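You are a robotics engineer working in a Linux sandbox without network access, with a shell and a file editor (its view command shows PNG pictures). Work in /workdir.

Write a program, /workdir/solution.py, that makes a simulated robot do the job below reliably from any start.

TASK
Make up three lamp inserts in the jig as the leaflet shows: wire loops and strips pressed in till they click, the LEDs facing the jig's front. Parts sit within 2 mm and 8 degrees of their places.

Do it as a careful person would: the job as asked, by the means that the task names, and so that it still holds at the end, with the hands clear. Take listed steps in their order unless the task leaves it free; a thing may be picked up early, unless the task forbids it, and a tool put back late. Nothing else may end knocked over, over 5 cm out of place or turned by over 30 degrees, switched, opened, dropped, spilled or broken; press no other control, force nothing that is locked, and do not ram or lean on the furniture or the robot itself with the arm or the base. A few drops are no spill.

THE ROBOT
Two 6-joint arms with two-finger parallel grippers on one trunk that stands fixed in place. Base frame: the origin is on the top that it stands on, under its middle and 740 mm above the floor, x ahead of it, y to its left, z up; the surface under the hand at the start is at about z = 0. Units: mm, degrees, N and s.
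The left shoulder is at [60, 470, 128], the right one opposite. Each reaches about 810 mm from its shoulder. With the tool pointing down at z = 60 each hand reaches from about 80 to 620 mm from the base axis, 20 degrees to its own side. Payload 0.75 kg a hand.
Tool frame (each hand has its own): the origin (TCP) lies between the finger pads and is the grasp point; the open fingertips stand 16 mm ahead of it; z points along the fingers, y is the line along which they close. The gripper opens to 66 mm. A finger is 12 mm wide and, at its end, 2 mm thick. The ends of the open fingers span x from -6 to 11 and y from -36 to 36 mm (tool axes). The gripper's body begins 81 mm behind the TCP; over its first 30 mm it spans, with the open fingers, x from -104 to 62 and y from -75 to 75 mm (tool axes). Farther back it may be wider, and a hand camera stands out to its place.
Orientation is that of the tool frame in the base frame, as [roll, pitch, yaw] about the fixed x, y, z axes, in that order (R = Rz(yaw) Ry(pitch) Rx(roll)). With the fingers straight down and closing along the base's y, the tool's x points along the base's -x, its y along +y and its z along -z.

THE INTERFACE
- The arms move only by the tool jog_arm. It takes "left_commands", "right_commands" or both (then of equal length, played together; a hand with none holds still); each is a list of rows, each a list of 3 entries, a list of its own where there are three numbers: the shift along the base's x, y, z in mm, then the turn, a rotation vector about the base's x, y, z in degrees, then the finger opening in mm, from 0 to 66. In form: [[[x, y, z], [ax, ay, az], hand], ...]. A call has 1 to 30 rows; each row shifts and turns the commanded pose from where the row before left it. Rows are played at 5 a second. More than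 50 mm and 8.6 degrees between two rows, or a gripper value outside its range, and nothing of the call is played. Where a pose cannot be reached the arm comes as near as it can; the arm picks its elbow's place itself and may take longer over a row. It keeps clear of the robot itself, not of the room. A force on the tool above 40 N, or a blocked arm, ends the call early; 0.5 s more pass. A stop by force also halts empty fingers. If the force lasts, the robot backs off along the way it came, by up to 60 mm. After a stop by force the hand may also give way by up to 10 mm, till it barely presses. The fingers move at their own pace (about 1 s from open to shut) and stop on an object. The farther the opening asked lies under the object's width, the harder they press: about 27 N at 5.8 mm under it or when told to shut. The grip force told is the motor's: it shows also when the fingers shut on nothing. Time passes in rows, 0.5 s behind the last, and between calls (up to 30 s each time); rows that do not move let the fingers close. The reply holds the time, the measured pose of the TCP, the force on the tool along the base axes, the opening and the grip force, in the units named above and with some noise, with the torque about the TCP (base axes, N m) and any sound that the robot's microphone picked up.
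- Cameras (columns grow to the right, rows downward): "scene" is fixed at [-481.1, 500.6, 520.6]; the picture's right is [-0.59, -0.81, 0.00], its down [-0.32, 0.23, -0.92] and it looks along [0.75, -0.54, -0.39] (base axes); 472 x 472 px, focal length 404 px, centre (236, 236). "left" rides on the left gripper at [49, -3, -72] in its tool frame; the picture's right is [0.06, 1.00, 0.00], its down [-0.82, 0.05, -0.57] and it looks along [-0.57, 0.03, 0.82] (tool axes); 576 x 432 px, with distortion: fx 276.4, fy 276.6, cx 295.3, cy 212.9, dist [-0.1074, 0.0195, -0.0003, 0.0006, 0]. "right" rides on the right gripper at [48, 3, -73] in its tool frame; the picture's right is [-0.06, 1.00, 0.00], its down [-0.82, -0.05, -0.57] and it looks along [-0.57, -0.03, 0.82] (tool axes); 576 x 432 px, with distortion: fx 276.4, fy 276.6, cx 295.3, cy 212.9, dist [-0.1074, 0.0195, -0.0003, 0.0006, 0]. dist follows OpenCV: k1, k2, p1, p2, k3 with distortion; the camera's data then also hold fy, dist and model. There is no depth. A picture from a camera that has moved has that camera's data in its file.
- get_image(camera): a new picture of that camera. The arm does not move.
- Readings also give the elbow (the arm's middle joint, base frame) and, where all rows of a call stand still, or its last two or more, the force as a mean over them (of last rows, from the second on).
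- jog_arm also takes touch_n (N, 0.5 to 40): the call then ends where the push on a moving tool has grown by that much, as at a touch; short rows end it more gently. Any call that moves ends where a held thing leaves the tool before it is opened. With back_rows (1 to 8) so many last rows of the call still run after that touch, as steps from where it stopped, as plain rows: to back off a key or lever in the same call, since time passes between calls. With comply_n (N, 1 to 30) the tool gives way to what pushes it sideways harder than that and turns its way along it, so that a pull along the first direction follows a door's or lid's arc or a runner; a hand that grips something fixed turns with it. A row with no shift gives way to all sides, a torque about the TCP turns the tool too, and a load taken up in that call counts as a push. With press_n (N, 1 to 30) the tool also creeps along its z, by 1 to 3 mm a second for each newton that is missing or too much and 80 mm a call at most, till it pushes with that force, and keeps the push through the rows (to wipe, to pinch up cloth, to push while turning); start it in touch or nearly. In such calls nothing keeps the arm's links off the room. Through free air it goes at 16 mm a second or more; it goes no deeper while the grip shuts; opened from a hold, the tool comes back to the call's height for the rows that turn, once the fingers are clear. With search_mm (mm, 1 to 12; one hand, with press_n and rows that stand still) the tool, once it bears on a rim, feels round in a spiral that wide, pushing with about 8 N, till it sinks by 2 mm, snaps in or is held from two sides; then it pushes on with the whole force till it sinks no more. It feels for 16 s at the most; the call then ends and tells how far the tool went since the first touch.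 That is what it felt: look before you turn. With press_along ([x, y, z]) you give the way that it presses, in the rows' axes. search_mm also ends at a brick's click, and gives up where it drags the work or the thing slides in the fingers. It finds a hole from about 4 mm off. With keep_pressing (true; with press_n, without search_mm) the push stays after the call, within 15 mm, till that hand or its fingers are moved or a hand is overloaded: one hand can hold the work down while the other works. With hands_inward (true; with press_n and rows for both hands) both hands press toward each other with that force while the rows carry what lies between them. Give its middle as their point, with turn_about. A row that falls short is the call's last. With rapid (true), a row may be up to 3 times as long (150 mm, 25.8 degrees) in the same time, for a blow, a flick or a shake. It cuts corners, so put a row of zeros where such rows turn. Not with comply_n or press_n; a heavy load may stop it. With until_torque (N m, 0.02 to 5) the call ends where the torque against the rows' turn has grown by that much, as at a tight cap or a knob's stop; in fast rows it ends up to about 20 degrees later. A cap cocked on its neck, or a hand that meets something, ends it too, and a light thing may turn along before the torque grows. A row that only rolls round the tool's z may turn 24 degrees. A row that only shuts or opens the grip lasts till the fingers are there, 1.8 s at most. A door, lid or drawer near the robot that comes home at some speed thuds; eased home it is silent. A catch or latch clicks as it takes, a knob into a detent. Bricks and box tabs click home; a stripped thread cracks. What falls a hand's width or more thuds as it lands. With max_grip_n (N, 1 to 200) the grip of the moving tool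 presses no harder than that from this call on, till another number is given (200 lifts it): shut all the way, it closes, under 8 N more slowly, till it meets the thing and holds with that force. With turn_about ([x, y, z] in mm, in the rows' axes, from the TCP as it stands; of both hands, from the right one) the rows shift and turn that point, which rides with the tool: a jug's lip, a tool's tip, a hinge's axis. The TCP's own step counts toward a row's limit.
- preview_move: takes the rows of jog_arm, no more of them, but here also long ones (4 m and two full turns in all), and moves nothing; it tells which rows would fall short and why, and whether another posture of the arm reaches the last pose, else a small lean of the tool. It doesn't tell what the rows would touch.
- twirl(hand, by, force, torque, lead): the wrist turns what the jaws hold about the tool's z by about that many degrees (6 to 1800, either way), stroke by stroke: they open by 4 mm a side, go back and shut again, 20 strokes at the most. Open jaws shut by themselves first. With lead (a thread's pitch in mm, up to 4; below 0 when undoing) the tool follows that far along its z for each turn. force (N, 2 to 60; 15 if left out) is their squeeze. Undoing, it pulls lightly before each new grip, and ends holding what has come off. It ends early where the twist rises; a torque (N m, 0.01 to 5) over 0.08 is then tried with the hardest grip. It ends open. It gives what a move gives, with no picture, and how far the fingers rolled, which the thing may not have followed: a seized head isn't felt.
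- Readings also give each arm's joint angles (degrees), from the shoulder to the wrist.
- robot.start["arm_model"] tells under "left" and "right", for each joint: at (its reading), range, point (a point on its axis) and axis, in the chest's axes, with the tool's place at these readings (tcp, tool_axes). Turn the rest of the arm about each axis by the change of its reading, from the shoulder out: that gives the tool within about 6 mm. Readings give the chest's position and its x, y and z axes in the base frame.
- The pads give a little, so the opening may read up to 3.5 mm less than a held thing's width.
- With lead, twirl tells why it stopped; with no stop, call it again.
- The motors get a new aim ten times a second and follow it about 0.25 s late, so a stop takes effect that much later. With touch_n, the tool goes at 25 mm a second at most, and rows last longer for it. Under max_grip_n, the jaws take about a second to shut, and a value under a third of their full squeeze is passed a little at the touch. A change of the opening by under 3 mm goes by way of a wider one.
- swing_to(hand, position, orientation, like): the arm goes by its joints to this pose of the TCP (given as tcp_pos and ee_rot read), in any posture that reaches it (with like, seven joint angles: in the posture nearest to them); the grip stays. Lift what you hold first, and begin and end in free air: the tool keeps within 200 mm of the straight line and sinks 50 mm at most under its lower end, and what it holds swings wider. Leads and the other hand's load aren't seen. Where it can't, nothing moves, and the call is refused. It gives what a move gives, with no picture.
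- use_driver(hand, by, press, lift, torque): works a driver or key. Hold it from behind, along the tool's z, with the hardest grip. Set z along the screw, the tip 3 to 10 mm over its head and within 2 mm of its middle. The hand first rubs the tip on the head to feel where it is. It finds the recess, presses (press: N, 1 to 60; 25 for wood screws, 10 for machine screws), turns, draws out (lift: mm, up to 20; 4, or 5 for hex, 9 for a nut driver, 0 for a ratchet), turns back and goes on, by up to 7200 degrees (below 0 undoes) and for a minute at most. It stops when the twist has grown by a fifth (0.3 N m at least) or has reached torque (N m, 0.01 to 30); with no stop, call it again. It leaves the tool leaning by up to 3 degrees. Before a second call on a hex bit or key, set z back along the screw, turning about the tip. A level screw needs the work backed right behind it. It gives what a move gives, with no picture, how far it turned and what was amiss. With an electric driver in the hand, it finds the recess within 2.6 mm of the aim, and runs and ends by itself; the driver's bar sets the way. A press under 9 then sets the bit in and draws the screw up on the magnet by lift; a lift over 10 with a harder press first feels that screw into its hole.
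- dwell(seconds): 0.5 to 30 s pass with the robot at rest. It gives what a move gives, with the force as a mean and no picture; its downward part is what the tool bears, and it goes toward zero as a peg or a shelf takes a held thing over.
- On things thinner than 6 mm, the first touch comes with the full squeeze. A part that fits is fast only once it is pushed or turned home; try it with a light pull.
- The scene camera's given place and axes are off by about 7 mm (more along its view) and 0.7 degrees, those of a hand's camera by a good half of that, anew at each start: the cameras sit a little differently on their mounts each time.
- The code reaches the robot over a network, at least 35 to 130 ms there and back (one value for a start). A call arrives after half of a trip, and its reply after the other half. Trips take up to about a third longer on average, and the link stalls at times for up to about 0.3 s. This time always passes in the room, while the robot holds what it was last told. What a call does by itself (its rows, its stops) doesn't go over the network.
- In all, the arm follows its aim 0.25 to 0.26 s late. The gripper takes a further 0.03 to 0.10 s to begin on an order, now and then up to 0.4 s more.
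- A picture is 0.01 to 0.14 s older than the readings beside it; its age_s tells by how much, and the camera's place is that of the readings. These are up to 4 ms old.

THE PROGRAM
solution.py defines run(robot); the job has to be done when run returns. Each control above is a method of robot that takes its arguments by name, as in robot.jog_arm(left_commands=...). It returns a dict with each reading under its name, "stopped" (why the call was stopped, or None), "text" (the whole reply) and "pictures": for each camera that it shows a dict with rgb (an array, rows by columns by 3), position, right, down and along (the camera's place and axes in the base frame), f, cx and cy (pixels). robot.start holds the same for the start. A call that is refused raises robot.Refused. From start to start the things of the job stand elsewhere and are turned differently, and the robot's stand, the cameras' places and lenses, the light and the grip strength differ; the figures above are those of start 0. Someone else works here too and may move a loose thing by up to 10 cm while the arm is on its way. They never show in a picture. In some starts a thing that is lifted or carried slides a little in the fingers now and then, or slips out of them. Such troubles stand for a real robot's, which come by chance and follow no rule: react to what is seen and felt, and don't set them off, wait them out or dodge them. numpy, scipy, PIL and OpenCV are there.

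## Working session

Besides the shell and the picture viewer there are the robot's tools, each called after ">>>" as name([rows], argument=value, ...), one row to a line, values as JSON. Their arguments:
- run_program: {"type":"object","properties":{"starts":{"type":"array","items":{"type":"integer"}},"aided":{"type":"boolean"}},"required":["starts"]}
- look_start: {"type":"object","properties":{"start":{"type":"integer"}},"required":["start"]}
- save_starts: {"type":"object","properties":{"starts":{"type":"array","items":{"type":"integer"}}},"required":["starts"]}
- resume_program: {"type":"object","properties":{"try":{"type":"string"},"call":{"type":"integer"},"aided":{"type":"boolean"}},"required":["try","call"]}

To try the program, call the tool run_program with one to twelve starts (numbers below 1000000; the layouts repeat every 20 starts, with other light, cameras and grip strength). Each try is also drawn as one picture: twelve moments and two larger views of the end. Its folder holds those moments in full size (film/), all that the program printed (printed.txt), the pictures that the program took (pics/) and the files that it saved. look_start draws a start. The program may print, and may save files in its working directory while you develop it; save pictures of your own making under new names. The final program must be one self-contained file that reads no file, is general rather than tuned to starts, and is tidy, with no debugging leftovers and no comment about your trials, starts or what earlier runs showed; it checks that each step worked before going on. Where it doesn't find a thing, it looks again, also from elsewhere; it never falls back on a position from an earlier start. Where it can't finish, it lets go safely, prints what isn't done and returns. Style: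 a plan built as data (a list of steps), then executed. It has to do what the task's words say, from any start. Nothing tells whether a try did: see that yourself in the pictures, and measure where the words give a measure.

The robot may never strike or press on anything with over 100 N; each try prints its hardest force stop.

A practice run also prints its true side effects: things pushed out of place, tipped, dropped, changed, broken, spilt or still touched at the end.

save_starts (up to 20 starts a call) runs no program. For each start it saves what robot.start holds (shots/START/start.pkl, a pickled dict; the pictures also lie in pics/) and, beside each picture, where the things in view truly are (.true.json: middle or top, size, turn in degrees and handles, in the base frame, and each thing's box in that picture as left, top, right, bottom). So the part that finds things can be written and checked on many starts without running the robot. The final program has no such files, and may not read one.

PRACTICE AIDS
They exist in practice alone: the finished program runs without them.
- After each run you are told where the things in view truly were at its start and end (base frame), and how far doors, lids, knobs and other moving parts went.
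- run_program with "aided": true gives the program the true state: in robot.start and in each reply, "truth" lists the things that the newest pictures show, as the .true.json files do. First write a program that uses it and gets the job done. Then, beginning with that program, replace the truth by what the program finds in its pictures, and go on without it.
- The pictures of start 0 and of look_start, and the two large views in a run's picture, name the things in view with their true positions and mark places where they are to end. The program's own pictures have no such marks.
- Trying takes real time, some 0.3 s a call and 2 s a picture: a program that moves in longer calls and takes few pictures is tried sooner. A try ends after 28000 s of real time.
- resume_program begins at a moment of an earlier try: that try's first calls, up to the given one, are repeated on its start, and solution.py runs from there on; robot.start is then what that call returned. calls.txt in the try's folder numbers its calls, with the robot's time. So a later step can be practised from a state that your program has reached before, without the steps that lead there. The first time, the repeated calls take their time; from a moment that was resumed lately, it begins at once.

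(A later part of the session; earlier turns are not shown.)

```bash
cd /workdir; sed -n 1,330p src/k_work.py
```

```text
# ---------------------------------------------------------------- taking a part and putting it in

GRASPING, HOVERING = np.array([(0.8, 0.8, 1.0, 1.5, 1.5, 1.2), (0.6, 0.6, 1.4, 1.5, 1.5, 1.2)])
COUNTS = {CAP: 3, LOOP: 6, STRIP: 3}
SEARCH = [(0, 0), (0, 0), (0, 0), (0, 0.9), (0.9, 0), (0, -0.9), (-0.9, 0)]


def glance(bench, arm, part, grasp, cues):
    """Looks at a flat part's face, since the grasp shows only its edge."""
    tools = [part.at @ flat(0, 0, 0, yaw) @ backed(grasp.coming, STANDOFF + 10) for yaw in (40, -40, 28, -28)]
    tools.sort(key=lambda tool: tool[:3, 2] @ part.at[:3, 0] > 0)
    gaps = bench.room(arm).clearance(inverse(arm.side, np.array(tools)))
    if gaps.max() > 8 and bench.reach(arm, tools[np.argmax(gaps > 8)]):
        bench.look(arm, *cues)


def sight(bench, arm, part, cues):
    """Measures a part that is about to be taken. One that has left its spot or its rack is taken for lost."""
    if not bench.look(arm, *cues)[-1]:
        if part.parent is None or part.stands_in(LOOP_RACK, STRIP_RACK) and len(part.misses) > 2:
            bench.forget(part)
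        raise Trouble(f"the {part.kind.name} isn't seen where it was")


def grip(bench, way):
    """Shuts a hand on a part."""
    arm, part, grasp = way.arm, way.part, way.grasp
    if np.isinf(way.cost):
        raise Cramped(f"no hand can take the {part.kind.name} there")
    arm.opening, arm.grasp = grasp.opening, grasp
    part.misses += (grasp,)
    cues = [part.parent, part] if isinstance(part.parent, Thing) else [part]
    passed = part is bench.held(bench.other(arm))
    if not passed:
        bench.make_room(arm, backed(part.at @ grasp.coming, STANDOFF), part.at @ grasp.coming)
    if passed or part.kind is STRIP:
        glance(bench, arm, part, grasp, cues)
    bench.travel(arm, backed(part.at @ grasp.coming, STANDOFF))
    for distance in (16, 0):
        sight(bench, arm, part, cues)
        arm.settle(backed(part.at @ grasp.coming, distance), TIP, GRASPING * (2.5 if distance else 1), 6)
    for _ in range(2 * (grasp in BY_LEGS.grasps)):
        arm.push(arm.steps_for(np.r_[-2 * Z, 0, 0, 0], TIP, GRASPING), -3 * Z, TIP)
        DEBUG(1, "touch", apply(inv(part.at) @ arm.at, TIP), arm.reply[arm.side + "_ft_force"])
    before = inv(arm.at) @ part.at
    arm.set_opening(0)
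    DEBUG(1, "shut", arm.width, arm.reply[arm.side + "_finger_force"], twist_of(before @ grasp.coming))
    if not grasp.holds(arm.width):
        bench.belief.loosen(part.index, SEATED * 2)
        arm.set_opening(grasp.opening)
        raise Trouble(f"the fingers didn't get hold of the {part.kind.name}")
    part.misses, part.traced, part.ground = part.misses[:-1], False, ()
    off = twist_of(pose(-TIP) @ before @ grasp.coming @ pose(TIP)) * (1, 0, 1, 0, 1, 0)
    arm.pinch.put(pose(TIP), PINCHED, arm)
    askew = np.r_[np.zeros(5), grasp.skew / 2]
    part.put(nudge(off) @ pose(-TIP) @ inv(grasp.tool) @ nudge(-askew), 0.7 * askew, arm.pinch)


def pick_up(bench, way):
    grip(bench, way)
    way.arm.glide(pose(Z * HANDLING[way.part.kind].lift) @ way.arm.at, 0.2)


def held_well(arm, part):
    """A loop isn't put in by its legs, and a strip only by the left hand, held low down and from the side."""
    pinch = inv(part.at) @ arm.pinch.at
    if part.kind is STRIP:
        return arm.side == "left" and pinch[2, 3] < 90 and 0 < -pinch[2, 2] < 0.7 < pinch[1, 2]
    return arm.grasp not in BY_LEGS.grasps


def regrasp(bench, arm, goal):
    """Passes a part from hand to hand until it is held well for its goal. Gives the arm that holds it then."""
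    part = bench.held(arm)
    for _ in range(0 if held_well(arm, part) else 1 + (part.kind is STRIP and arm.side == "left")):
        way = choose_meeting(bench, arm, goal)
        DEBUG(1, "meeting", way.cost, way.arm.side, way.goal[:3, 3], yaw_of(way.goal), (inv(part.at) @ arm.pinch.at)[:3, 2:].T.ravel())
        bench.travel(arm, way.goal @ inv(part.at) @ arm.at)
        bench.look(arm, *bench.all(JIG), part)
        grip(bench, way)
        bench.belief.loosen(part.index, np.multiply((0, 2, 6, 2, 0, 0), part.kind is STRIP))
        arm.set_opening(arm.grasp.opening)
        arm.glide(backed(arm.at, STANDOFF), 0.2)
        arm = way.arm
    return arm


class Insertion:
    """Brings the part that an arm holds into a seat of a holder."""

    def __init__(self, bench, arm, holder, seat, handling=None):
        self.bench, self.arm, self.part, self.holder, self.seat = bench, arm, bench.held(arm), holder, seat
        self.handling, self.watcher, self.earlier = handling or HANDLING[self.part.kind], None, len(bench.sounds)

    @property
    def point(self):
        return (inv(self.arm.at) @ self.part.at)[:3, 3]

    @property
    def clicked(self):
        """A click that follows a pop may be another part's, so it counts only with this part at its seat."""
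        sounds = self.bench.sounds[self.earlier:]
        return sum(sounds) > 0 or sounds[-1:] == [1] and abs(self.left()[2]) < 3.5

    def seated(self, height=0.0, aside=(0, 0)):
        """The tool's pose with the part that far from its seat."""
        return self.holder.at @ pose((*aside, height)) @ self.seat @ inv(self.part.at) @ self.arm.at

    def over(self, height, aside=(0, 0)):
        """The tool's pose, that high over the mouth, from which the shoulder alone lowers the part into it."""
        entered = inverse(self.arm.side, self.seated(self.handling.mouth - 1, aside))
        return forward(self.arm.side, entered + self.arm.shoulder_turn(entered, self.point, height + 1))

    def outlook(self):
        """The tool's pose for a first look at the holder: off to the side, where the hand and its load don't hide it."""
        tool, target = self.over(18), self.holder.at[:3, 3] + 8 * Z
        camera, sight = (tool @ self.arm.camera.local)[:3, 3], tool[:3, :3] @ turn(Y * -4) @ Z
        shift = target - camera - sight * (target[2] - camera[2]) / sight[2]
        tools = np.array([pose(shift * min(1, most / norm(shift))) @ tool for most in (0, 25, 40, 60)])
        roomy = self.bench.room(self.arm, []).clearance(inverse(self.arm.side, tools)) > 10
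        return tools[np.flatnonzero(roomy).max(initial=0)]

    def left(self):
        return self.arm.error(self.seated(), self.point)

    def look(self, slid, *landmarks):
        """Measures the part and its holder. Tells whether both were seen, and the part's place over the seat is well known."""
        bench = self.bench
        if not self.arm.grasp.holds(self.arm.width):
            raise Trouble(f"the {self.part.kind.name} has slipped")
        bench.belief.loosen(self.arm.pinch.index, SLID * slid)
        part_seen, *_, holder_seen = bench.look(self.arm, self.part, *landmarks, self.holder)
        if self.watcher:
            holder_seen |= bench.look(self.watcher, *landmarks, self.holder)[-1]
            part_seen |= (bench.match_thing if part_seen else bench.measure)(bench.photo, self.part)
        doubt = np.sqrt(np.diag(bench.belief.expect(self.holder, self.part)[1]))
        DEBUG(1, "doubt", part_seen, holder_seen, doubt, "pinch", bench.belief.mean[self.arm.pinch.index])
        return part_seen and holder_seen and doubt[:2].max() < 1.3

    def post_watcher(self, bearing):
        """Brings the other hand's camera to where it sees the part and its seat."""
        other, place = self.bench.other(self.arm), self.holder.at @ self.seat @ pose(Z * (self.handling.mouth + 8))
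        other.opening = WIDE
        postures = [self.arm.joints, *inverse(self.arm.side, np.array([self.outlook(), self.over(14), self.seated()]))]
        tool = self.bench.vantage(other, place, 30, bearing, (130, 160, 195, 235, 280), postures)
        if tool is not None and self.bench.reach(other, tool):
            self.watcher = other

    def approach(self, bearing):
        """Brings the part over its holder, watched by the other hand from that bearing, if any."""
        bench = self.bench
        if bearing is not None:
            self.post_watcher(bearing)
        if not self.watcher:
            bench.make_room(self.arm, self.outlook(), self.seated())
        bench.travel(self.arm, self.outlook())
        bench.belief.loosen(self.holder.index, SEATED * 0.5 * self.handling.clicks)
        if not self.look(1, *bench.all(JIG)):
            bench.distrust(2)
            if not self.look(1, *bench.all(JIG)) and self.part.kind is STRIP and not self.part.traced:
                raise Trouble("the strip isn't seen well in the hand")
        self.arm.glide(self.over(12), 0.3)

    def hover(self, aside):
        """Brings the part just over the mouth, until a look calls for little change. Tells whether it is sure to be there."""
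        self.arm.settle(self.over(3.5, aside), self.point, HOVERING * 2, 4)
        for _ in range(3):
            sure = self.look(0.4)
            off = self.arm.error(self.over(3, aside), self.point)
            self.arm.settle(self.over(3, aside), self.point, HOVERING)
            if norm(off[:2]) < 2.2 and norm(off[3:]) < 4:
                return sure
        return False

    def lower(self):
        """Lowers the part to where it is in the funnel or through it."""
        arm, handling = self.arm, self.handling
        for _ in range(4):
            steps = arm.shoulder_turn(arm.joints, self.point, self.left()[2] + handling.throat - 2)
            arm.advance(steps, False)
            if -self.left()[2] < handling.mouth + 1.2:
                return
            DEBUG(1, "lower", self.left())
            arm.note_droop(np.sign(steps), 0.4)

    def ease(self):
        self.arm.push(np.zeros(6), -Z * 2, self.point)
        DEBUG(1, "eased", self.left(), self.clicked, self.arm.reply[self.arm.side + "_ft_force"])

    def press(self, extra=0):
        """Pushes the part down, harder while it sticks, till it sits firmly; then eases off. Tells whether it is home."""
        arm, handling, force, before, clicked = self.arm, self.handling, 0, np.inf, False
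        for _ in range(24):
            left = self.left()
            height = -left[2]
            DEBUG(1, "press", force, left, self.clicked, arm.reply[arm.side + "_ft_force"])
            stuck, before = before - height < 0.6, height
            if force and stuck and (clicked if handling.clicks else height < 1.5):
                self.ease()
                if self.clicked or not handling.clicks:
                    return True
            clicked = self.clicked
            force = max(force, 3) if clicked else force + 3 * stuck
            limit = 6 if height > handling.throat - 0.5 else handling.push + extra
            if force > limit or height < -4 or norm(left[:2]) > 4 or norm(left[3:]) > 8:
                break
            sinking = 1 if stuck or clicked else np.clip(height + 0.5, 1, 3)
            aside = left[:2] * max(0, 1 - 0.8 / (norm(left[:2]) + 1e-9))
            arm.push(arm.steps_for(np.r_[0.7 * aside, -sinking, 0.7 * left[3:]], self.point, HOVERING), -Z * force, self.point)
        self.ease()
        return self.clicked

    def drive(self):
        """Presses again and again while the part is seen to be in its holder, which would come along if it were lifted.

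        Tells whether it is in the holder.
        """
        for extra in (0, 3, 6):
            if self.press(extra * self.handling.clicks):
                break
            self.bench.belief.loosen(self.arm.depends[:6], ASTRAY / 2)
            self.look(1)
            left = self.left()
            if -left[2] > self.handling.throat - 0.5 or norm(left[:2]) > 2.5 or norm(left[3:]) > 10:
                return False
        return True

    def release(self):
        """Opens the fingers, and shuts them again if the part pops out. Tells whether it has stayed in."""
        was_clicked = self.clicked
        self.arm.set_opening(self.arm.grasp.width + 7)
        if self.clicked or not was_clicked:
            return True
        self.arm.set_opening(0)
        self.look(3)
        return False

    def finish(self):
        """Presses the part home and lets go of it. Tells whether it has stayed in its holder."""
        for _ in range(3):
            if not self.drive():
                break
            if self.release():
                self.leave()
                return True
        return False

    def leave(self):
        self.part.put(self.seat, SEATED, self.holder)
        self.arm.glide(backed(self.arm.at, STANDOFF), 0.2)

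    def run(self):
        """Tries until the part is in its holder, each time a little differently."""
        bearings = {0: None, 2: 55, 5: 10} if self.part.kind is CAP else {0: 25, 2: 45, 4: 10, 6: 35}
        for attempt, aside in enumerate(SEARCH):
            if attempt in bearings and not self.clicked:
                self.approach(bearings[attempt])
            ready = self.clicked or self.hover(aside) or attempt > 2
            if ready and not self.clicked:
                self.lower()
            if ready and self.finish():
                return
            self.lift()
        raise Trouble(f"the {self.part.kind.name} doesn't go in")

    def lift(self):
        if not self.clicked:
            self.arm.glide(pose(Z * (self.left()[2] + self.handling.mouth + 10)) @ self.arm.at, 0.2)

    def check(self):
        """Looks whether the cap sits right, and counts whether the parts in it are all clicked in.

        If a click is missing after a pop, the other parts are in doubt until they have been pressed again.
        """
        bench, part = self.bench, self.part
        cap, clicked = part if part.kind is CAP else self.holder, self.clicked
        bench.belief.loosen(cap.index, SEATED * self.handling.clicks)
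        cap.home = sits_right(bench, cap, filter(None, (self.arm, self.watcher)))
        DEBUG(1, "seated", clicked, cap.home, twist_of(cap.local))
        if self.handling.clicks:
            mates, popped = bench.inside(cap), -1 in bench.sounds[self.earlier:]
            elsewhere = [each for each in bench.all(LOOP, STRIP) if each.home and each not in mates]
            complete = sum(bench.sounds) >= len(mates + elsewhere)
            for each in mates:
                each.home = complete or (clicked or each.was_home if each is part else each.home and not popped)
                each.was_home |= each.home
        for each in (cap, part):
            if not each.home:
                raise Trouble(f"the {each.kind.name} doesn't sit right")


def sits_right(bench, cap, arms):
    """Looks whether a cap sits in its ring; from elsewhere too, if the cameras of these arms don't show it."""
    seen = any([bench.look(arm, cap.parent, cap)[-1] for arm in arms])
    for arm, bearing in itertools.product(bench.arms.values(), (30, 100)):
        tool = None if seen else bench.vantage(arm, cap.at, 55, bearing, (160, 195, 235))
        if tool is not None and bench.reach(arm, tool):
            seen = bench.look(arm, *bench.all(JIG), cap.parent, cap)[-1]
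    off = twist_of(cap.local)
    return seen and norm(off[:3]) < 2.2 and norm(off[3:]) < 6


def set_down(bench, arm, spot):
    """Leaves the held part on the table in a pose, and looks where it has come to stand."""
    part = bench.held(arm)
    place = Frame(bench.belief, pose(spot[:3, 3]), np.zeros(6))
    insertion = Insertion(bench, arm, place, inv(place.at) @ spot, HANDLING[CAP])
    bench.travel(arm, insertion.seated(35))
    bench.look(arm, part)
    arm.settle(insertion.seated(7), insertion.point, HOVERING * 3, 4)
    insertion.press()
    spot = flat(*part.at[:2, 3], 0, yaw_of(part.at))
    insertion.release()
    insertion.leave()
    part.put(spot, np.array(STANDING) * (0.1, 0.1, 1, 1, 1, 0.5))
    sight(bench, arm, part, [part])


def put_back(bench, arm):
    """Frees a hand: a part from a rack goes back into it, and a cap, or a part that won't, onto a free spot."""
    part = bench.held(arm)
    part.misses += (arm.grasp,)
    if part.kind in STOWING:
        with contextlib.suppress(Trouble):
            rack, handling = STOWING[part.kind]
            rack = bench.all(rack)[0]
            return Insertion(bench, regrasp(bench, arm, rack.at @ part.slot), rack, part.slot, handling).run()
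    for arm in [arm for arm in bench.loaded() if bench.held(arm) is part]:
```

```bash
cd /workdir; sed -n 330,520p src/k_work.py; cat src/j_grasps.py
```

```text
    for arm in [arm for arm in bench.loaded() if bench.held(arm) is part]:
        set_down(bench, arm, choose_spot(bench, arm))


def find_again(bench, kind):
    """Looks for the parts of a kind that aren't known, first round the place where one was last seen."""
    place = [bench.all(JIG)[0].at[:3, 3] * [1, 1, 0], *(place for each, place in bench.lost if each is kind)][-1]
    for photo in bench.outlooks(place):
        if kind is CAP:
            bench.find_caps([photo], fallen=True)
        if kind is LOOP:
            bench.find_lying_loop(photo, place)
        if kind in STOWING:
            bench.find_in_rack(photo, kind)
        if len(bench.all(kind)) == COUNTS[kind]:
            return


def next_caps(bench):
    """The caps from which to choose. One that has fallen onto the jig comes first, and an overturned one is set upright."""
    jig = inv(bench.all(JIG)[0].at)
    caps = [cap for cap in bench.loose(CAP) if (np.abs((jig @ cap.at)[:2, 3]) < (62, 150)).all()] or bench.loose(CAP)
    if caps and all(cap.at[2, 2] < 0.5 for cap in caps):
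        way = choose(bench, caps[:1], [caps[0].at], handling=BY_RIM)
        DEBUG(1, "turning over", way.cost, way.arm.side, caps[0].at[:3, 2], way.grasp.tool[:3, 2], (caps[0].at @ way.grasp.tool)[:3, 2])
        pick_up(bench, way)
        put_back(bench, way.arm)
    return caps


def regain(bench, arm):
    """Lifts a held strip, which may have slid far through the fingers, and has the other hand's camera find it again."""
    strip, other = bench.held(arm), bench.other(arm)
    strip.traced, other.opening, before = True, WIDE, (strip.nominal, strip.index)
    arm.glide(pose(Z * 60) @ arm.at, 0.2)
    for bearing in (25, 55, 150):
        pinched = strip.at @ pose(Z * (inv(strip.at) @ arm.pinch.at)[2, 3])
        tool = bench.vantage(other, pinched @ pose(-Z * 60), 15, bearing, (240, 290, 350, 420))
        if tool is not None and bench.reach(other, tool):
            bench.look(other, *bench.all(JIG))
            score, at = trace(bench.photo, pinched @ about(0, np.arange(-70, 70, 0.8)), 24, 300)[0]
            DEBUG(1, "regain", arm.width, score, twist_of(inv(strip.at) @ at))
            strip.put(inv(arm.pinch.at) @ at, (0.5, 3, 6, 1, 0.5, 0.5), arm.pinch)
            if score > 0.24 and bench.measure(bench.photo, strip):
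                return
            strip.nominal, strip.index = before


def recover(bench):
    """After a trouble, takes stock of what the hands hold and draws them back from what they may touch."""
    bench.distrust(1.5)
    for arm in bench.arms.values():
        with contextlib.suppress(Trouble):
            arm.steady()
        part = bench.held(arm)
        if part and part.kind is STRIP and not arm.grasp.empty(arm.width):
            with contextlib.suppress(Trouble):
                regain(bench, arm)
        if part and not arm.grasp.holds(arm.width):
            bench.forget(part)
            part = None
        if bench.room(arm).clearance(arm.joints)[0] < 8:
            with contextlib.suppress(Trouble):
                arm.glide(pose(Z * 25) @ arm.at if part else backed(arm.at, STANDOFF), 0.2)


def free_hands(bench, kinds):
    for arm in bench.loaded():
        try:
            if bench.held(arm).kind in kinds:
                put_back(bench, arm)
        except Trouble as trouble:
            print(f"putting back: {trouble}")
            DEBUG(1, "TROUBLE", trouble)
            recover(bench)


# ---------------------------------------------------------------- the plan

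class Survey:
    name, tries = "find the jig, the racks and the leaflet", 2

    def ready(self, bench):
        return True

    def done(self, bench):
        return bench.surveyed

    def do(self, bench):
        bench.survey()


class Fit:
    """A part goes into a ring, if it is a cap, or else into a seat of the cap in that ring."""
    tries = 8

    def __init__(self, name, kind, ring, seat):
        self.name, self.kind, self.ring, self.seat = f"{name} in the {('right', 'middle', 'left')[ring]} ring", kind, ring, seat

    def holder(self, bench):
        ring = bench.all(RING)[self.ring]
        return ring if self.kind is CAP else next((cap for cap in bench.all(CAP) if cap.parent is ring and cap.home), None)

    def occupant(self, bench):
        return next((part for part in bench.inside(self.holder(bench)) if np.allclose(part.nominal, self.seat)), None)

    def ready(self, bench):
        return bench.surveyed and self.holder(bench) is not None

    def done(self, bench):
        return self.ready(bench) and getattr(self.occupant(bench), "home", False)

    def fetch(self, bench):
        """Picks up a part for this step, by a grasp that can also put it in. Gives the arm that holds it."""
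        goal, occupant = self.holder(bench).at @ self.seat, self.occupant(bench)
        if len(bench.all(self.kind)) < COUNTS[self.kind] and not occupant:
            find_again(bench, self.kind)
        parts = [occupant] if occupant else next_caps(bench) if self.kind is CAP else bench.loose(self.kind)
        if not parts:
            raise Missing(f"no {self.kind.name} is found")
        lying = [part for part in parts if part.kind is LOOP and part.at[2, 2] < 0.5]
        way = choose(bench, lying, [lying[0].at], handling=BY_LEGS) if lying else choose(bench, parts, [goal])
        if self.kind is CAP and way.cost > 12 and (stopover := choose_stopover(bench, parts, goal)).cost + 5 < way.cost:
            DEBUG(1, "stopover", stopover.cost, stopover.arm.side, stopover.part.at[:3, 3], stopover.goal[:3, 3], twist_of(stopover.grasp.coming))
            pick_up(bench, stopover)
            set_down(bench, stopover.arm, stopover.goal)
            way = choose(bench, [stopover.part], [goal])
        DEBUG(1, "chosen", self.kind.name, way.cost, way.arm.side, way.part.at[:3, 3], way.grasp.width, way.grasp.cost)
        pick_up(bench, way)
        return way.arm

    def do(self, bench):
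        holder, occupant = self.holder(bench), self.occupant(bench)
        free_hands(bench, [kind for kind in HANDLING if occupant or kind is not self.kind])
        if occupant and HANDLING[self.kind].clicks:
            way = choose(bench, [occupant], [holder.at @ self.seat])
            grip(bench, way)
            insertion = Insertion(bench, way.arm, holder, self.seat)
            if not insertion.finish():
                insertion.lift()
                insertion.run()
        else:
            holding = [arm for arm in bench.loaded() if bench.held(arm).kind is self.kind]
            arm = regrasp(bench, holding[0] if holding else self.fetch(bench), holder.at @ self.seat)
            insertion = Insertion(bench, arm, holder, self.seat)
            insertion.run()
        insertion.check()


PLAN = ([Survey()]
        + [Fit("cap", CAP, ring, np.eye(4)) for ring in (0, 2, 1)]
        + [Fit(name, LOOP, ring, pose((x, 0, 3.8))) for ring in (2, 1, 0)
           for name, x in (("back loop", -POST_X), ("front loop", POST_X))]
        + [Fit("strip", STRIP, ring, pose((0, 0, 12.7))) for ring in (0, 1, 2)])


def execute(bench, plan):
    """Always works on the first step that isn't done, so a step that has come undone is done again.

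    A cap or strip that is still in the hand after every second trouble is put back, to be taken afresh.
    """
    tries = {step: step.tries for step in plan}
    while step := next((step for step in plan if tries[step] and step.ready(bench) and not step.done(bench)), None):
        DEBUG(1, "==", plan.index(step), step.name, bench)
        tries[step] -= 1
        try:
            step.do(bench)
            bench.daring = 0
        except Trouble as trouble:
            print(f"{step.name}: {trouble}")
            DEBUG(1, "TROUBLE", trouble)
            tries[step] = max(tries[step] - 2 * isinstance(trouble, Missing), 0)
            bench.daring = min(bench.daring + 3 * isinstance(trouble, Cramped), 6)
            recover(bench)
            if tries[step] % 2 == 0:
                free_hands(bench, (CAP, STRIP))
    free_hands(bench, HANDLING)


def run(robot):
    bench = Bench(robot)
    execute(bench, PLAN)
    for arm in bench.arms.values():
        with contextlib.suppress(Trouble):
            bench.park(arm)
    undone = [step.name for step in PLAN if not step.done(bench)]
    print("Not done: " + "; ".join(undone) if undone else "All three inserts are made up.")


# ---------------------------------------------------------------- choosing a hand and a grasp

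STANDOFF = 35.0


class Grasp:
    """A pose of the tool in a part's frame, with the middle of the fingers' ends at `tip`.

    The tool leans about the line along which it closes; a positive lean puts its camera beneath.
    With a skew it comes at the part that much askew, and the fingers may turn the part as they shut.
    """

    def __init__(self, yaw, lean, tip, width, cost, skew=0):
        self.tool = pose(tip, turn(Z * yaw) @ turn(Y * -lean) @ DOWN) @ pose(-TIP)
        self.coming = flat(0, 0, 0, skew) @ self.tool
        self.width, self.opening, self.skew, self.cost = width, width + 14 + 2 * (skew != 0), skew, cost + (skew / 5) ** 2

    def empty(self, width):
        return width <= max(self.width - 3.5, 0.14 * self.width)

    def holds(self, width):
        return not self.empty(width) and width < self.width + 1.5 + 0.25 * abs(self.skew)


class Handling:
    """How a part is held and put in.

    It meets its holder's funnel `mouth` mm above its seat and is through it at `throat`. It takes up to `push` N.
    """

    def __init__(self, grasps, lift=30, mouth=6.5, throat=4.0, push=6, clicks=False):
        self.grasps, self.costs = grasps, np.array([grasp.cost for grasp in grasps])
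        self.lift, self.mouth, self.throat, self.push, self.clicks = lift, mouth, throat, push, clicks


def dip(lean):
    return 5 * abs(np.sin(np.radians(lean)))


def face_grasps(yaws, heights):
    return [Grasp(yaw, lean, turn(Z * yaw) @ (2.5, 0, height), 1.8, ((lean - 60) / 15) ** 2 + ((height - 50) / 20) ** 2)
            for yaw in yaws for lean in range(60, 77, 4) for height in heights]


SKEWS = (0, 12, -12, 20, -20)
# across the cap's tower, along it, and along its block: yaws, the lowest height of the fingers, width, cost and skews
CAP_HOLDS = [((90, 270), 14.2, 6.36, 0.2, SKEWS), ((0, 180), 14.2, 15.18, 2.0, SKEWS), ((0, 180), 6.0, 25.5, 0.0, (0,))]
HANDLING = {
    CAP: Handling([Grasp(yaw, lean, Z * (low + dip(lean)), width, ((lean - 5) / 25) ** 2 + cost, skew)
                   for yaws, low, width, cost, skews in CAP_HOLDS for yaw in yaws for skew in skews
                   for lean in (*range(-50, 51, 10), 55, 60, 68)]),
    LOOP: Handling([Grasp(yaw, lean, Z * 17.4, 1.9, ((lean - 15) / 20) ** 2)
                    for yaw in (90, 270) for lean in range(-30, 51, 5)], 30, 5.9, 4.1, 12, True),
    STRIP: Handling(face_grasps((90, 270), range(48, 80, 5)), 40, 8.5, 6.5, 12, True)}
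# how each hand takes a strip from the other: the right one only holds it, for the left one to take it and put it in
PASSING = {"left": Handling(face_grasps([90], (63, 68, 73)), 0), "right": Handling(face_grasps([270], (33, 38)), 0)}
# an overturned cap is held across its disc, from the side
BY_RIM = Handling([Grasp(yaw, lean, Z * 1.9 + turn(Z * yaw) @ turn(Y * -lean) @ Z * -4.5, 42.0,
                         (abs(lean) - 60) / 8 + (lean < 0))
                   for side in (0, 180) for yaw in range(side - 60, side + 61, 10)
                   for lean in (*range(60, 141, 10), *range(-140, -59, 10))])
# a loop that lies flat is held from leg to leg, with the fingers' ends on the ground
BY_LEGS = Handling([Grasp(yaw, lean, (-1.5, 0, 10), 16.0, 0) for yaw, lean in ((0, 90), (180, -90))])
STOWING = {LOOP: (LOOP_RACK, Handling([], 30, 5.3, 4.3)), STRIP: (STRIP_RACK, Handling([], 40, 29.7, 27.0))}


def backed(tool, distance):
    return tool @ pose(-Z * distance)


def effort(bench, arm, handling, at, part=None):
    """How awkward each grasp is for an arm, to take a part or to leave one at a pose; infinite where it won't do."""
    tools = at @ np.array([grasp.coming if part else grasp.tool for grasp in handling.grasps])
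    joints = inverse(arm.side, np.array([tools, pose(Z * handling.lift) @ tools, backed(tools, STANDOFF)]))
    margin = np.where(np.ptp(joints, axis=0).max(1) < 50, in_range(joints).min(0), -1)
    for inset in bench.inside(part):
        margin[[inset.kind is STRIP or grasp.width < 20 for grasp in handling.grasps]] = -1
    near = [thing for thing in bench.things if thing.kind is not LEAFLET and norm((thing.at - at)[:2, 3]) < 30]
    obstacles = np.concatenate([bench.obstacles([part, *near, *getattr(part, "ground", ()), *map(bench.held, bench.arms.values())]), [TABLE]])
    openings, gap = np.array([grasp.opening for grasp in handling.grasps]), np.full(len(tools), -1.0)
    for opening in np.unique(openings[margin > 0]):
        these = (margin > 0) & (openings == opening)
        gap[these] = Room(arm.side, obstacles, hand_boxes(opening)).clearance(joints[:, these]).reshape(3, -1).min(0)
    cost = (np.square(np.maximum(0, 14 - margin) / 7) + np.square(np.maximum(0, 16 - gap) / 5)
            + np.square(np.maximum(0, 62 - joints[0, :, 2]) / 12))
    return np.where(gap > 2, cost, np.inf)


class Way:
    """An arm and a grasp that take a part to a pose."""

    def __init__(self, cost, arm, part, grasp, goal):
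        self.cost, self.arm, self.part, self.grasp, self.goal = cost, arm, part, grasp, goal


def likeness(grasps, others):
    """For each grasp, how many of the others come from much the same direction."""
    turns = np.array([grasp.coming[:3, :3] for grasp in grasps])
    return sum(np.exp(10 * ((turns * other.coming[:3, :3]).sum((1, 2)) - 3)) for other in others)


def choose(bench, parts, goals, extras=None, handling=None):
    """The least awkward way to take one of these parts to one of these poses, each of which may have an extra cost."""
    handling, ways = handling or HANDLING[parts[0].kind], []
    grasps, extras = handling.grasps, np.zeros(len(goals)) if extras is None else extras
    for arm in bench.arms.values():
        leaving = [effort(bench, arm, handling, goal) + extra for goal, extra in zip(goals, extras)]
        for part in parts:
            taking = effort(bench, arm, handling, part.at, part) + handling.costs + 4 * likeness(grasps, part.misses)
            ways += [Way(cost.min(), arm, part, grasps[cost.argmin()], goal) for cost, goal in zip(taking + leaving, goals)]
    return min(ways, key=lambda way: way.cost)


def free_spots(bench):
    """Places on the table near the jig with room for a cap and a hand."""
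    jig, taken = bench.all(JIG)[0].at[:3, 3], covered(bench.obstacles(), 55)
    places = GRID[::12, ::12][~taken[::12, ::12]]
    return sorted(places, key=lambda place: norm(place - jig - (-110, 150, 0)))[:8]


def choose_stopover(bench, caps, goal):
    """The least awkward way to take a cap to a free spot, from which a new grasp takes it on to a pose."""
    spots = [flat(*place, yaw) for place in free_spots(bench) for yaw in range(0, 360, 45)]
    leaving = {arm: effort(bench, arm, HANDLING[CAP], goal) + HANDLING[CAP].costs for arm in bench.arms.values()}
    onward = [min((effort(bench, arm, HANDLING[CAP], spot) + cost).min() for arm, cost in leaving.items()) for spot in spots]
    return choose(bench, caps, spots, onward)


def choose_meeting(bench, giver, goal):
    """The least awkward way for the other hand to take over a part that is bound for a goal, and where it is held out."""
    part, taker = bench.held(giver), bench.other(giver)
    handling, ways = PASSING[taker.side] if part.kind is STRIP else HANDLING[LOOP], [Way(np.inf, taker, part, None, part.at)]
    costs = handling.costs + 4 * likeness(handling.grasps, part.misses)
    costs, cluttered = costs if part.kind is STRIP else costs + effort(bench, taker, handling, goal), covered(bench.obstacles(), 25)
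    places = np.array([flat(*place) for place in itertools.product((150, 200, 250), (-70, 0, 70), (70, 150), range(0, 360, 15))])
    postures = inverse(giver.side, places @ inv(part.at) @ giver.at)
    ease = np.minimum(bench.room(giver, []).clearance(postures), 2 * in_range(postures))
    for place, posture, each in zip(places[ease > 16], postures[ease > 16], ease[ease > 16]):
        tools = np.array([backed(place @ grasp.tool, STANDOFF) for grasp in handling.grasps])
        roomy = bench.room(taker, posture).clearance(inverse(taker.side, tools)) > 12
        if roomy.any():
            behind = along_sight((tools @ taker.camera.local)[:, :3, 3], place[:3, 3], 0)
            cost = effort(bench, taker, handling, place, part) + costs + np.where(roomy, (30 - each) / 5, np.inf)
            cost += norm(posture - giver.joints) / 200 + 3 * cluttered[cell_at(behind)] * (part.kind is LOOP)
            ways.append(Way(cost.min(), taker, part, handling.grasps[cost.argmin()], place))
    return min(ways, key=lambda way: way.cost)


def choose_spot(bench, arm):
    """A pose on a free spot in which an arm can leave what it holds.

    If the grasp doesn't let a cap stand, it is tipped so little that it settles on its base; or else it is left on its tower,
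    with its top toward the arm, which suits the next grasp.
    """
    part = bench.held(arm)
    tool = inv(part.at) @ arm.at
    tilts = [turn(tool[:3, 1] * tip) for tip in (*range(-60, 61, 10), 135, -135)]
    spots = np.array([flat(*place, yaw) @ pose(-Z * (part.kind.shape.corners @ tilt[2]).min(), tilt)
                      for place in free_spots(bench) for yaw in range(0, 360, 30) for tilt in tilts])
    postures = inverse(arm.side, np.array([spots, pose(Z * 35) @ spots]) @ tool)
    room = Room(arm.side, [*bench.obstacles([part]), TABLE], hand_boxes(arm.grasp.opening))
    gap = room.clearance(postures).reshape(2, -1).min(0)
    ease = np.minimum(gap, 12) / 2 + np.minimum(in_range(postures).min(0), 12) / 4
    outward = (spots[:, :2, 2] * (spots[:, :2, 3] - SHOULDER[arm.side][:2])).sum(1) / 100
    cost = np.where(spots[:, 2, 2] > 0, 10 * (1 - spots[:, 2, 2]), 12 + outward) - ease
    DEBUG(1, "spot", spots[np.where(gap > 2, cost, 99 - gap).argmin()][2, 2], gap[np.where(gap > 2, cost, 99 - gap).argmin()])
    return spots[np.where(gap > 2, cost, 99 - gap).argmin()]
```

```bash
cd /workdir; cat src/h_things.py; cat dev/exp.sh dev/final.sh; cat dev/drop2.py; cat dev/slide.py
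```

```text
# ---------------------------------------------------------------- the things of the job, and how to find them

CELL = 4.0
GRID = np.stack(np.meshgrid(np.arange(-160, 860, CELL), np.arange(-640, 880, CELL), [0.0], indexing="ij"), -1)[:, :, 0]
STANDING, LYING = (25, 25, 0.2, 0.1, 0.1, 6), (25, 25, 25, 10, 10, 10)


class Kind:
    """A shape, the boxes to keep clear of, and pairs of points at which a feature is high and low.

    A picture tells its distance to within the share `ranging`, and its lean toward the camera to within `leaning` degrees.
    A match counts if it explains the share `least` of the edges.
    """

    def __init__(self, name, shape, boxes, feature=None, probes=(), height=0.0, ranging=0.002, leaning=0.0, least=0.3):
        self.name, self.shape, self.boxes = name, shape, np.reshape(boxes, (-1, 4, 4))
        self.feature, self.probes, self.height = feature, np.array(probes, float), height
        self.ranging, self.leaning, self.least = ranging, leaning, least


def rim_probes(high, low, z, count):
    return np.stack([circle(high, z, count)[1:], circle(low, z, count)[1:]], 1)


def around_seats(seats, probes):
    return np.concatenate([apply(seat, probes) for seat in seats])


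def leaflet_probes():
    def on_face(up, y):
        return 0.454 * up, y, 0.891 * up

    foot = [(on_face(9, y), (-8, y, 0)) for y in np.linspace(-195, 195, 9)]
    sides = [(on_face(up, 203 * sign), on_face(up, 218 * sign)) for up in (9, 45, 90, 160, 230, 288) for sign in (1, -1)]
    return foot + sides + [(on_face(288, y), on_face(306, y)) for y in np.linspace(-195, 195, 5)]


RING = Kind("ring", ring_shape(), [])
JIG = Kind("jig", plate_shape(), [box(-52, 44, -140, 140, -12, 7)], "blue",
           around_seats(RINGS, np.concatenate([rim_probes(24.5, 14, 5, 6), rim_probes(24.5, 35, 5, 7)])), BOARD_TOP)
LOOP_RACK = Kind("loop rack", rack_shape((52, 74.7), (3.42, 10.63), (1.1, 8.4), 5.28, LOOP_HOLDERS),
                 [box(-52, 52, -75, 75, -12, 6)], "blue",
                 around_seats(LOOP_HOLDERS, [((0, y / 8, 5), (x, y, 5)) for x, y in ((22, 0), (-22, 0), (0, 26), (0, -26))]),
                 BOARD_TOP)
STRIP_RACK = Kind("strip rack", rack_shape((24, 85), (4.75, 9.85), (1.6, 6.45), 29.7, STRIP_HOLDERS),
                  [box(-24, 24, -85, 85, -12, 0), box(-5, 5, -68, 68, 0, 30)], "blue",
                  around_seats(STRIP_HOLDERS, [((0, 0, 14), (x, y, 14)) for x, y in ((24, 0), (-24, 0), (0, 29), (0, -29))]),
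                  BOARD_TOP, 0.03)
LEAFLET = Kind("leaflet", leaflet_shape(),
               [*placed(pose(rotation=turn(Y * -63)), box(-5, 302, -218, 218, -70, 6)), box(50, 200, -218, 218, 0, 60)],
               "pale", leaflet_probes())
CAP = Kind("cap", cap_shape(), [box(-21, 25, -19, 19, 0, 4), box(-15, 15, -13, 13, 0, 13), box(-4, 4, -8, 8, 0, 21.5)], "pale",
           np.concatenate([rim_probes(17, 30, 4, 12), rim_probes(8, 34, 4, 5)]))
LOOP = Kind("loop", loop_shape(), [box(-2, 2, -8, 8, 0, 25)])
STRIP = Kind("strip", strip_shape(), [box(-3, 3, -6, 6, 0, 90), box(-7, 7, -11, 11, 90, 292)],
             ranging=0.02, leaning=4.0, least=0.2)


class Thing(Frame):
    """`slot` is a part's place in its rack, `home` tells that it is fitted and checked, `misses` lists grasps that failed.

    `sureness` is the evidence that a cap's tab is on the side where it is taken to be, `traced` tells that a strip
    has been sought anew since it was gripped, and `ground` lists the fixture on whose board a loop lies, if any.
    """
    home, was_home, misses, sureness, traced, ground = False, False, (), 0.02, False, ()

    def __init__(self, kind, belief, local, sigmas, parent=None):
        super().__init__(belief, local, sigmas, parent)
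        self.kind, self.slot = kind, local

    def stands_in(self, *kinds):
        return isinstance(self.parent, Thing) and self.parent.kind in kinds


def layer(photo, feature, height, farthest=750.0):
    """A feature of a photo as it shows on the grid at one height; NaN where it doesn't."""
    points = apply(inv(photo.at), GRID + Z * height)
    pixels = photo.pixels(points).astype(np.float32)
    pixels[(points[..., 2] < 30) | (np.linalg.norm(points, axis=-1) > farthest)] = -9
    return cv2.remap(photo.features[feature], pixels, None, cv2.INTER_NEAREST, borderValue=np.nan)


def votes(photo, kind, yaws):
    """For each yaw and each place on the grid, the mean contrast between a kind's probes."""
    layers = {z: layer(photo, kind.feature, z + kind.height) for z in np.unique(kind.probes[..., 2])}
    margin = int(np.linalg.norm(kind.probes[..., :2], axis=-1).max() / CELL) + 2
    layers = {z: np.pad(values, margin, constant_values=np.nan) for z, values in layers.items()}
    result = np.zeros((len(yaws), *GRID.shape[:2]), np.float32)
    for total, yaw in zip(result, yaws):
        corners = np.rint(apply(flat(0, 0, 0, yaw), kind.probes)[..., :2] / CELL).astype(int) + margin
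        for pair, heights in zip(corners, kind.probes[..., 2]):
            high, low = (layers[z][x:x + GRID.shape[0], y:y + GRID.shape[1]] for (x, y), z in zip(pair, heights))
            total += cv2.patchNaNs(high - low, 0)
    return result / len(kind.probes)


def peaks(scores, yaws, height, count):
    """The best scores and their poses, no two close together."""
    best, found = scores.max(0), []
    for _ in range(count):
        x, y = np.unravel_index(best.argmax(), best.shape)
        found.append((float(best[x, y]), flat(*GRID[x, y, :2], height, yaws[scores[:, x, y].argmax()])))
        best[max(x - 7, 0):x + 8, max(y - 7, 0):y + 9] = 0
    return found


def trace(photo, planes, across, along):
    """Looks for a band of one colour and of a strip's size, in the y-z plane of each of these poses and along its z.

    Gives for each the best score and the pose of the band's lower end, best first.
    """
    grid = np.stack(np.meshgrid([0], np.arange(-across, across, 1.25), np.arange(-along, along, 3), indexing="ij"), -1)[0]
    image, length, found = np.where(photo.usable[..., None], photo.image, 1e3), int(STRIP_LENGTH / 3), [(-1.0, planes[0])]

    def best(values):
        sums = np.cumsum(values, -1)
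        scores = (sums[..., length:] - sums[..., :-length]) / length
        return float(scores.max()), *np.unravel_index(scores.argmax(), scores.shape)

    for at in planes:
        pixels = photo.pixels(apply(inv(photo.at) @ at, grid)).astype(np.float32)
        colours = cv2.remap(image, pixels, None, cv2.INTER_LINEAR, borderValue=(1e3,) * 3)
        inner, outer = cv2.blur(colours, (1, 5))[6:-6], cv2.blur(colours, (3, 1))
        ridge = np.minimum(*(np.linalg.norm(inner - side, axis=-1) for side in (outer[12:], outer[:-12])))
        ridge, shown = np.minimum(ridge / 0.05, 2), cv2.dilate(outer[..., 0], np.ones((13, 1), np.uint8))[6:-6] < 2
        _, row, first = best((ridge - 1) * shown)
        band = inner[row, first:first + length][shown[row, first:first + length]]
        if len(band):
            alike = np.linalg.norm(inner[row] - np.median(band, 0), axis=-1) < 0.12
            score, first = best((ridge[row] * alike - 1) * shown[row])
            found.append((score, at @ pose(grid[row + 6, first] + 1.5 * Z)))
    return sorted(found, key=lambda each: -each[0])


def covered(boxes, margin):
    """The places on the grid that lie under any of these boxes, if it comes near the table."""
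    result = np.zeros(GRID.shape[:2], bool)
    for each in boxes:
        result |= (np.abs((GRID + 5 * Z - each[:3, 3]) @ each[:3, :3]) < each[3, :3] + margin).all(-1)
    return result


def cell_at(places):
    """The indices of the places on the grid that are nearest to these."""
    cells = np.clip(np.rint((places - GRID[0, 0])[..., :2] / CELL), 0, np.subtract(GRID.shape[:2], 1))
    return tuple(cells.astype(int).T)


def along_sight(camera, point, height):
    """Where a camera's line of sight to a point meets a height."""
    sight = camera - point
    return point + sight * (height - point[..., 2:]) / sight[..., 2:]


def extent(photo, shape, at):
    """How large a shape shows in a photo, in pixels, and the share of it that can be used."""
    points = apply(at, shape.corners[::3])
    pixels = np.rint(photo.pixels(points)).astype(int)
    inside = (points[:, 2] > 20) & (pixels >= 0).all(1) & (pixels < photo.size).all(1)
    if not inside.any():
        return 0.0, 0.0
    span = np.ptp(np.clip(pixels[points[:, 2] > 20], 0, photo.size), axis=0)
    return float(np.sqrt(span.prod())), photo.usable[pixels[inside, 1], pixels[inside, 0]].sum() / len(points)


def variants(photo, shape, guess, doubt, step):
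    """Poses, `step` pixels apart, along the way in which a doubt changes a shape's look the most, shifts aside."""
    corners, axes = shape.corners[::3], np.linalg.cholesky(doubt + 1e-6 * np.eye(6))
    flows = np.array([photo.pixels(apply(guess @ nudge(0.1 * axis), corners)) for axis in axes.T])
    flows = (flows - photo.pixels(apply(guess, corners))) * 10 / np.sqrt(len(corners))
    ways, sizes, _ = np.linalg.svd((flows - flows.mean(1, keepdims=True)).reshape(6, -1), full_matrices=False)
    count = min(int(3.5 * sizes[0] / step), 6)
    return [guess @ nudge(axes @ ways[:, 0] * n * step / sizes[0]) for n in range(-count, count + 1)]


def locate(photo, shape, guess, doubt, around=(), showing=0.2):
    """Matches a shape, if that share of it shows in a photo, first sliding and turning it about if the guess is too vague."""
    size, share = extent(photo, shape, guess)
    if share < showing:
        return Match(guess)
    fine, starts = max(1.0, size / 120), [guess]
    reach = 3 * np.sqrt(np.trace(doubt[:3, :3]) / 2) * photo.f / max(guess[2, 3], 50)
    turned = variants(photo, shape, guess, doubt, 2 * fine)
    if reach > 2.5 * fine or len(turned) > 1:
        slid = [slide(photo, shape, each, min(reach + 2, 70), fine * (1.6 if size > 60 else 1), around) for each in turned]
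        starts.append(max(slid, key=lambda each: each[1])[0])
    shrinks = (2 * fine, fine) if size > 50 else (fine,)
    return max((match(photo, shape, guess, 6 * doubt + spread(*[0.4] * 6), shrinks, around, start) for start in starts),
               key=lambda found: found.score + found.gain)


def noise_of(photo, found, kind):
    """The covariance of a match, with what the model's flaws add. Only its foot, seen from the face, tells a strip's height."""
    far, axes = norm(found.at[:3, 3]), found.at[:3, :3]
    sight = axes.T @ found.at[:3, 3] / far
    flaws = spread(*[0.08 + 0.0007 * far] * 3, *[0.15 + 25 / np.sqrt(found.area + 1)] * 3)
    flaws[:3, :3] += np.outer(sight, sight) * (far * (kind.ranging + 0.25 / np.sqrt(found.area + 1))) ** 2
    flaws[3:, 3:] += np.outer(np.cross(sight, Z), np.cross(sight, Z)) * kind.leaning ** 2
    if kind is STRIP and (abs(sight[0]) < 0.3 or extent(photo, Shape(0).join(kind.shape, np.eye(4)), found.at)[1] < 0.5):
        flaws[2, 2] += 30 ** 2
    return np.linalg.inv(found.information + np.eye(6) * 1e-4) + flaws
#!/bin/bash
cd /workdir; { cat src/*.py; echo; echo "LAST, LOUD, RESUME = 99, ${2:-0}, '${3}'"; cat dev/harness.py dev/$1; } > solution.py; python3 -m py_compile solution.py
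#!/bin/bash
cd /workdir; cat src/*.py | grep -vE '^\s*DEBUG\(' > solution.py; python3 -m py_compile solution.py; python3 dev/lint.py solution.py
def experiment(robot):
    chance = np.random.default_rng(int(abs(robot.start['left_tcp_pos'][0] * 1000 + robot.start['right_tcp_pos'][1] * 77)))
    send, state = Arm.send, dict(drops=0, step=None)
    def dropping(self, aims):
        held = BENCH.held(self) if 'BENCH' in globals() else None
        done = sum(c.home for c in BENCH.all(LOOP)) if held else 0
        if held and held.kind is LOOP and len(aims) > 7 and state['drops'] <= done:
            state['drops'] += 1
            k = int(len(aims) * chance.uniform(*SPAN))
            send(self, aims[:max(k, 1)])
            DEBUG(0, 'DROP from', held.at[:3, 3], 'jig', BENCH.all(JIG)[0].at[:2, 3], 'rack', BENCH.all(LOOP_RACK)[0].at[:2, 3])
            for o in (self.grasp.width + 14, 0):
                self.opening = o
                with contextlib.suppress(Trouble): send(self, [self.aim])
            raise Trouble('dropped for practice')
        send(self, aims)
    Arm.send = dropping
    real_run(robot)
SPAN = (0.1, 1.0)
LAST = 7
Fit.tries = 5
def experiment(robot):
    travel, seen, heights = RealBench.travel, set(), [100, 0, 50]
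    def sliding(self, arm, tool):
        held = self.held(arm)
        if held and held.kind is STRIP and id(held) not in seen:
            h = heights[len(seen) % 3]; seen.add(id(held))
            travel(self, arm, pose(Z * h) @ tool)
            DEBUG(0, 'SLIDE from', held.at[:3, 3])
            r = robot.jog_arm(**{arm.side + '_commands': [[[0, 0, 0], [0, 0, 0], w] for w in (4, 0, 0, 0)]})
            arm.take(r); DEBUG(0, 'width', arm.width)
        travel(self, arm, tool)
    RealBench.travel = sliding
    real_run(robot)
Fit.tries = 4
```

```bash
cd /workdir; cat dev/index.py; cat dev/harness.py; cat dev/ed.py; sed -n 1,111p src/b_shapes_parts.py | grep -n -A14 "def loop_shape"
```

```text
"""index.py RUN STATE: lists the calls to resume from"""
exec(open('/workdir/dev/lib.py').read())
import re
out={}
for d in sorted(glob.glob(f'/workdir/runs/{sys.argv[1]}*')):
    m=re.search(rf'\[(\d+)\] == {sys.argv[2]} ',open(d+'/notes.txt').read())
    if m:
        c=int(m.group(1)); L,_=pickle.load(open(d+'/log.pkl','rb')); r=L[c][2]
        out[d+f'/state{sys.argv[2]}.pkl']=np.array(list(r['pictures'].values())[0]['position'])
        print(d[14:],c,end='; ')
pickle.dump(out,open('/workdir/dev/index.pkl','wb'))


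import pickle, time, traceback, os, sys, io
np.set_printoptions(precision=2, suppress=True, linewidth=220)
NOTES, MEASURES, REC, PAST = [], [], None, {}
def DEBUG(level, *what):
    global BENCH
    call = REC.count if REC else 0
    if what[0] == '==':
        BENCH = what[-1]; what = what[:-1] + ('wall', round(time.time() - REC.t0))
        if what[1] >= LAST: raise Enough()
        if what[1] and not os.path.exists(f'state{what[1]}.pkl'): save_state(f'state{what[1]}.pkl', (BENCH, what[1], REC.count))
    if level == 3:
        _, photo, thing, guess, doubt, found, good = what
        MEASURES.append((call, thing.kind.name, guess, found.at, found.score, good, doubt, photo.arm.camera.local, photo.width,
                         [(t.kind.name, inv(photo.at) @ t.at) for t in BENCH.things if t is not thing and t.kind is not LEAFLET]))
        what = ('  see', thing.kind.name, good, round(found.score, 2), 'inn', twist_of(inv(guess) @ found.at), 'prior', np.sqrt(np.diag(doubt)), 'noise', np.sqrt(np.diag(noise_of(photo, found, thing.kind))))
    line = f'[{call}] ' + ' '.join(f'{w:.2f}' if isinstance(w, float) else str(w) for w in what)
    NOTES.append(line)
    if level <= LOUD: print(line)
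class Enough(Exception): pass
class Recorder:
    def __init__(s, robot, count=0):
        s._r = robot; s.start = robot.start; s.Refused = robot.Refused; s.log = {count: ('start', {}, robot.start)}; s.t0 = time.time(); s.count = count
    def __getattr__(s, name):
        def call(**k):
            r = PAST[s.count + 1][2] if s.count + 1 in PAST else getattr(s._r, name)(**k); s.count += 1; s.log[s.count] = (name, k, r); return r
        return call
def named():
    grasps = {id(g): f'HANDLING[{k}].grasps[{n}]' for k in ('CAP', 'LOOP', 'STRIP') for n, g in enumerate(HANDLING[globals()[k]].grasps)}
    grasps |= {id(g): f'PASSING[{k!r}].grasps[{n}]' for k in PASSING for n, g in enumerate(PASSING[k].grasps)}
    grasps |= {id(g): f'BY_LEGS.grasps[{n}]' for n, g in enumerate(BY_LEGS.grasps)}
    return grasps | {id(v): k for k, v in globals().items() if k != 'Bench' and isinstance(v, (Kind, Recorder)) or k != 'Bench' and isinstance(v, type) and v.__module__ == Kind.__module__}
def save_state(path, state):
    names = named()
    class P(pickle.Pickler):
        def persistent_id(s, o):
            if isinstance(o, Photo): return 'NOTHING'
            return names.get(id(o))
        def reducer_override(s, o):
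            if id(type(o)) in names: return object.__new__, (type(o),), o.__dict__
            return NotImplemented
    with open(path, 'wb') as f: P(f).dump(state)
NOTHING = None
def load_state(path):
    class U(pickle.Unpickler):
        def persistent_load(s, k): return eval(k)
    return U(open(path, 'rb')).load()
real_run, RealBench = run, Bench
def resumed(robot):
    global BENCH
    path, _, upto = RESUME.partition(':')
    if path == 'auto': path = min(pickle.load(open('/workdir/dev/index.pkl', 'rb')).items(), key=lambda e: min(norm(e[1] - p['position']) for p in robot.start['pictures'].values()))[0]; print(path)
    BENCH, first, REC.count = load_state(path); REC.log = {}
    if upto: PAST.update({n: e for n, e in pickle.load(open(os.path.dirname(path) + '/log.pkl', 'rb'))[0].items() if n <= int(upto)})
    for k, v in dict(lost=[], searches=0, surveyed=True, sounds=[1] * sum(t.home for t in BENCH.things if t.kind in (LOOP, STRIP))).items(): BENCH.__dict__.setdefault(k, v)
    adrift = set(SHOULDER); BENCH.lost = [e for e in BENCH.lost if isinstance(e, tuple)]
    for a in BENCH.arms.values(): a.sounds = BENCH.sounds; a.__dict__.setdefault('adrift', adrift)
    for t in BENCH.things: t.__dict__.setdefault('slot', t.nominal)
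    return BENCH
def run(robot):
    global REC, Bench
    REC = Recorder(robot)
    try:
        if RESUME:
            b = resumed(robot); Bench = lambda robot: b
        (globals().get('experiment') or real_run)(REC)
    except Enough: pass
    except Exception: DEBUG(0, traceback.format_exc())
    pickle.dump((REC.log, MEASURES), open('log.pkl', 'wb')); open('notes.txt', 'w').write('\n'.join(NOTES))
    print('calls', REC.count, 'pics', sum(n == 'get_image' for n, _, _ in REC.log.values()), 'wall', round(time.time() - REC.t0), 'cpu', round(time.process_time()))
def sub(p,*pairs):
    s=open(p).read()
    for a,b in pairs:
        assert s.count(a)==1,(p,a,s.count(a))
        s=s.replace(a,b)
    open(p,'w').write(s)
def cut(p,first,last,new):
    s=open(p).read(); a=s.index(first); b=s.index(last,a) if last else len(s)
    open(p,'w').write(s[:a]+new+s[b:])
25:def loop_shape():
26-    """Origin between the tips of the pins, z up, y from leg to leg."""
27-    def wire(path, radius):
28-        along = np.gradient(path, axis=0)
29-        across = np.cross(along / np.linalg.norm(along, axis=1, keepdims=True), X)
30-        section = circle(radius, 0, 8)[None]
31-        rings = path[:, None] + section[..., :1] * X + section[..., 1:2] * across[:, None]
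32-        return np.stack([rings[:-1, :-1], rings[:-1, 1:], rings[1:, 1:], rings[1:, :-1]], 2)
33-
34-    arch = [(0, 7.05 * x, 17.36 + 6.68 * y) for x, y, _ in circle(1, 0, 10, 0, 180)]
35-    body = wire(np.array([(0, 7.05, 5), (0, 7.05, 16.4), *arch, (0, -7.05, 16.4), (0, -7.05, 5)]), 0.95)
36-    shape = Shape()
37-    for part in np.split(body, (2, 5, 9, 12)):
38-        shape.add(part, (185, 183, 180))
39-    for y in (7.05, -7.05):
```

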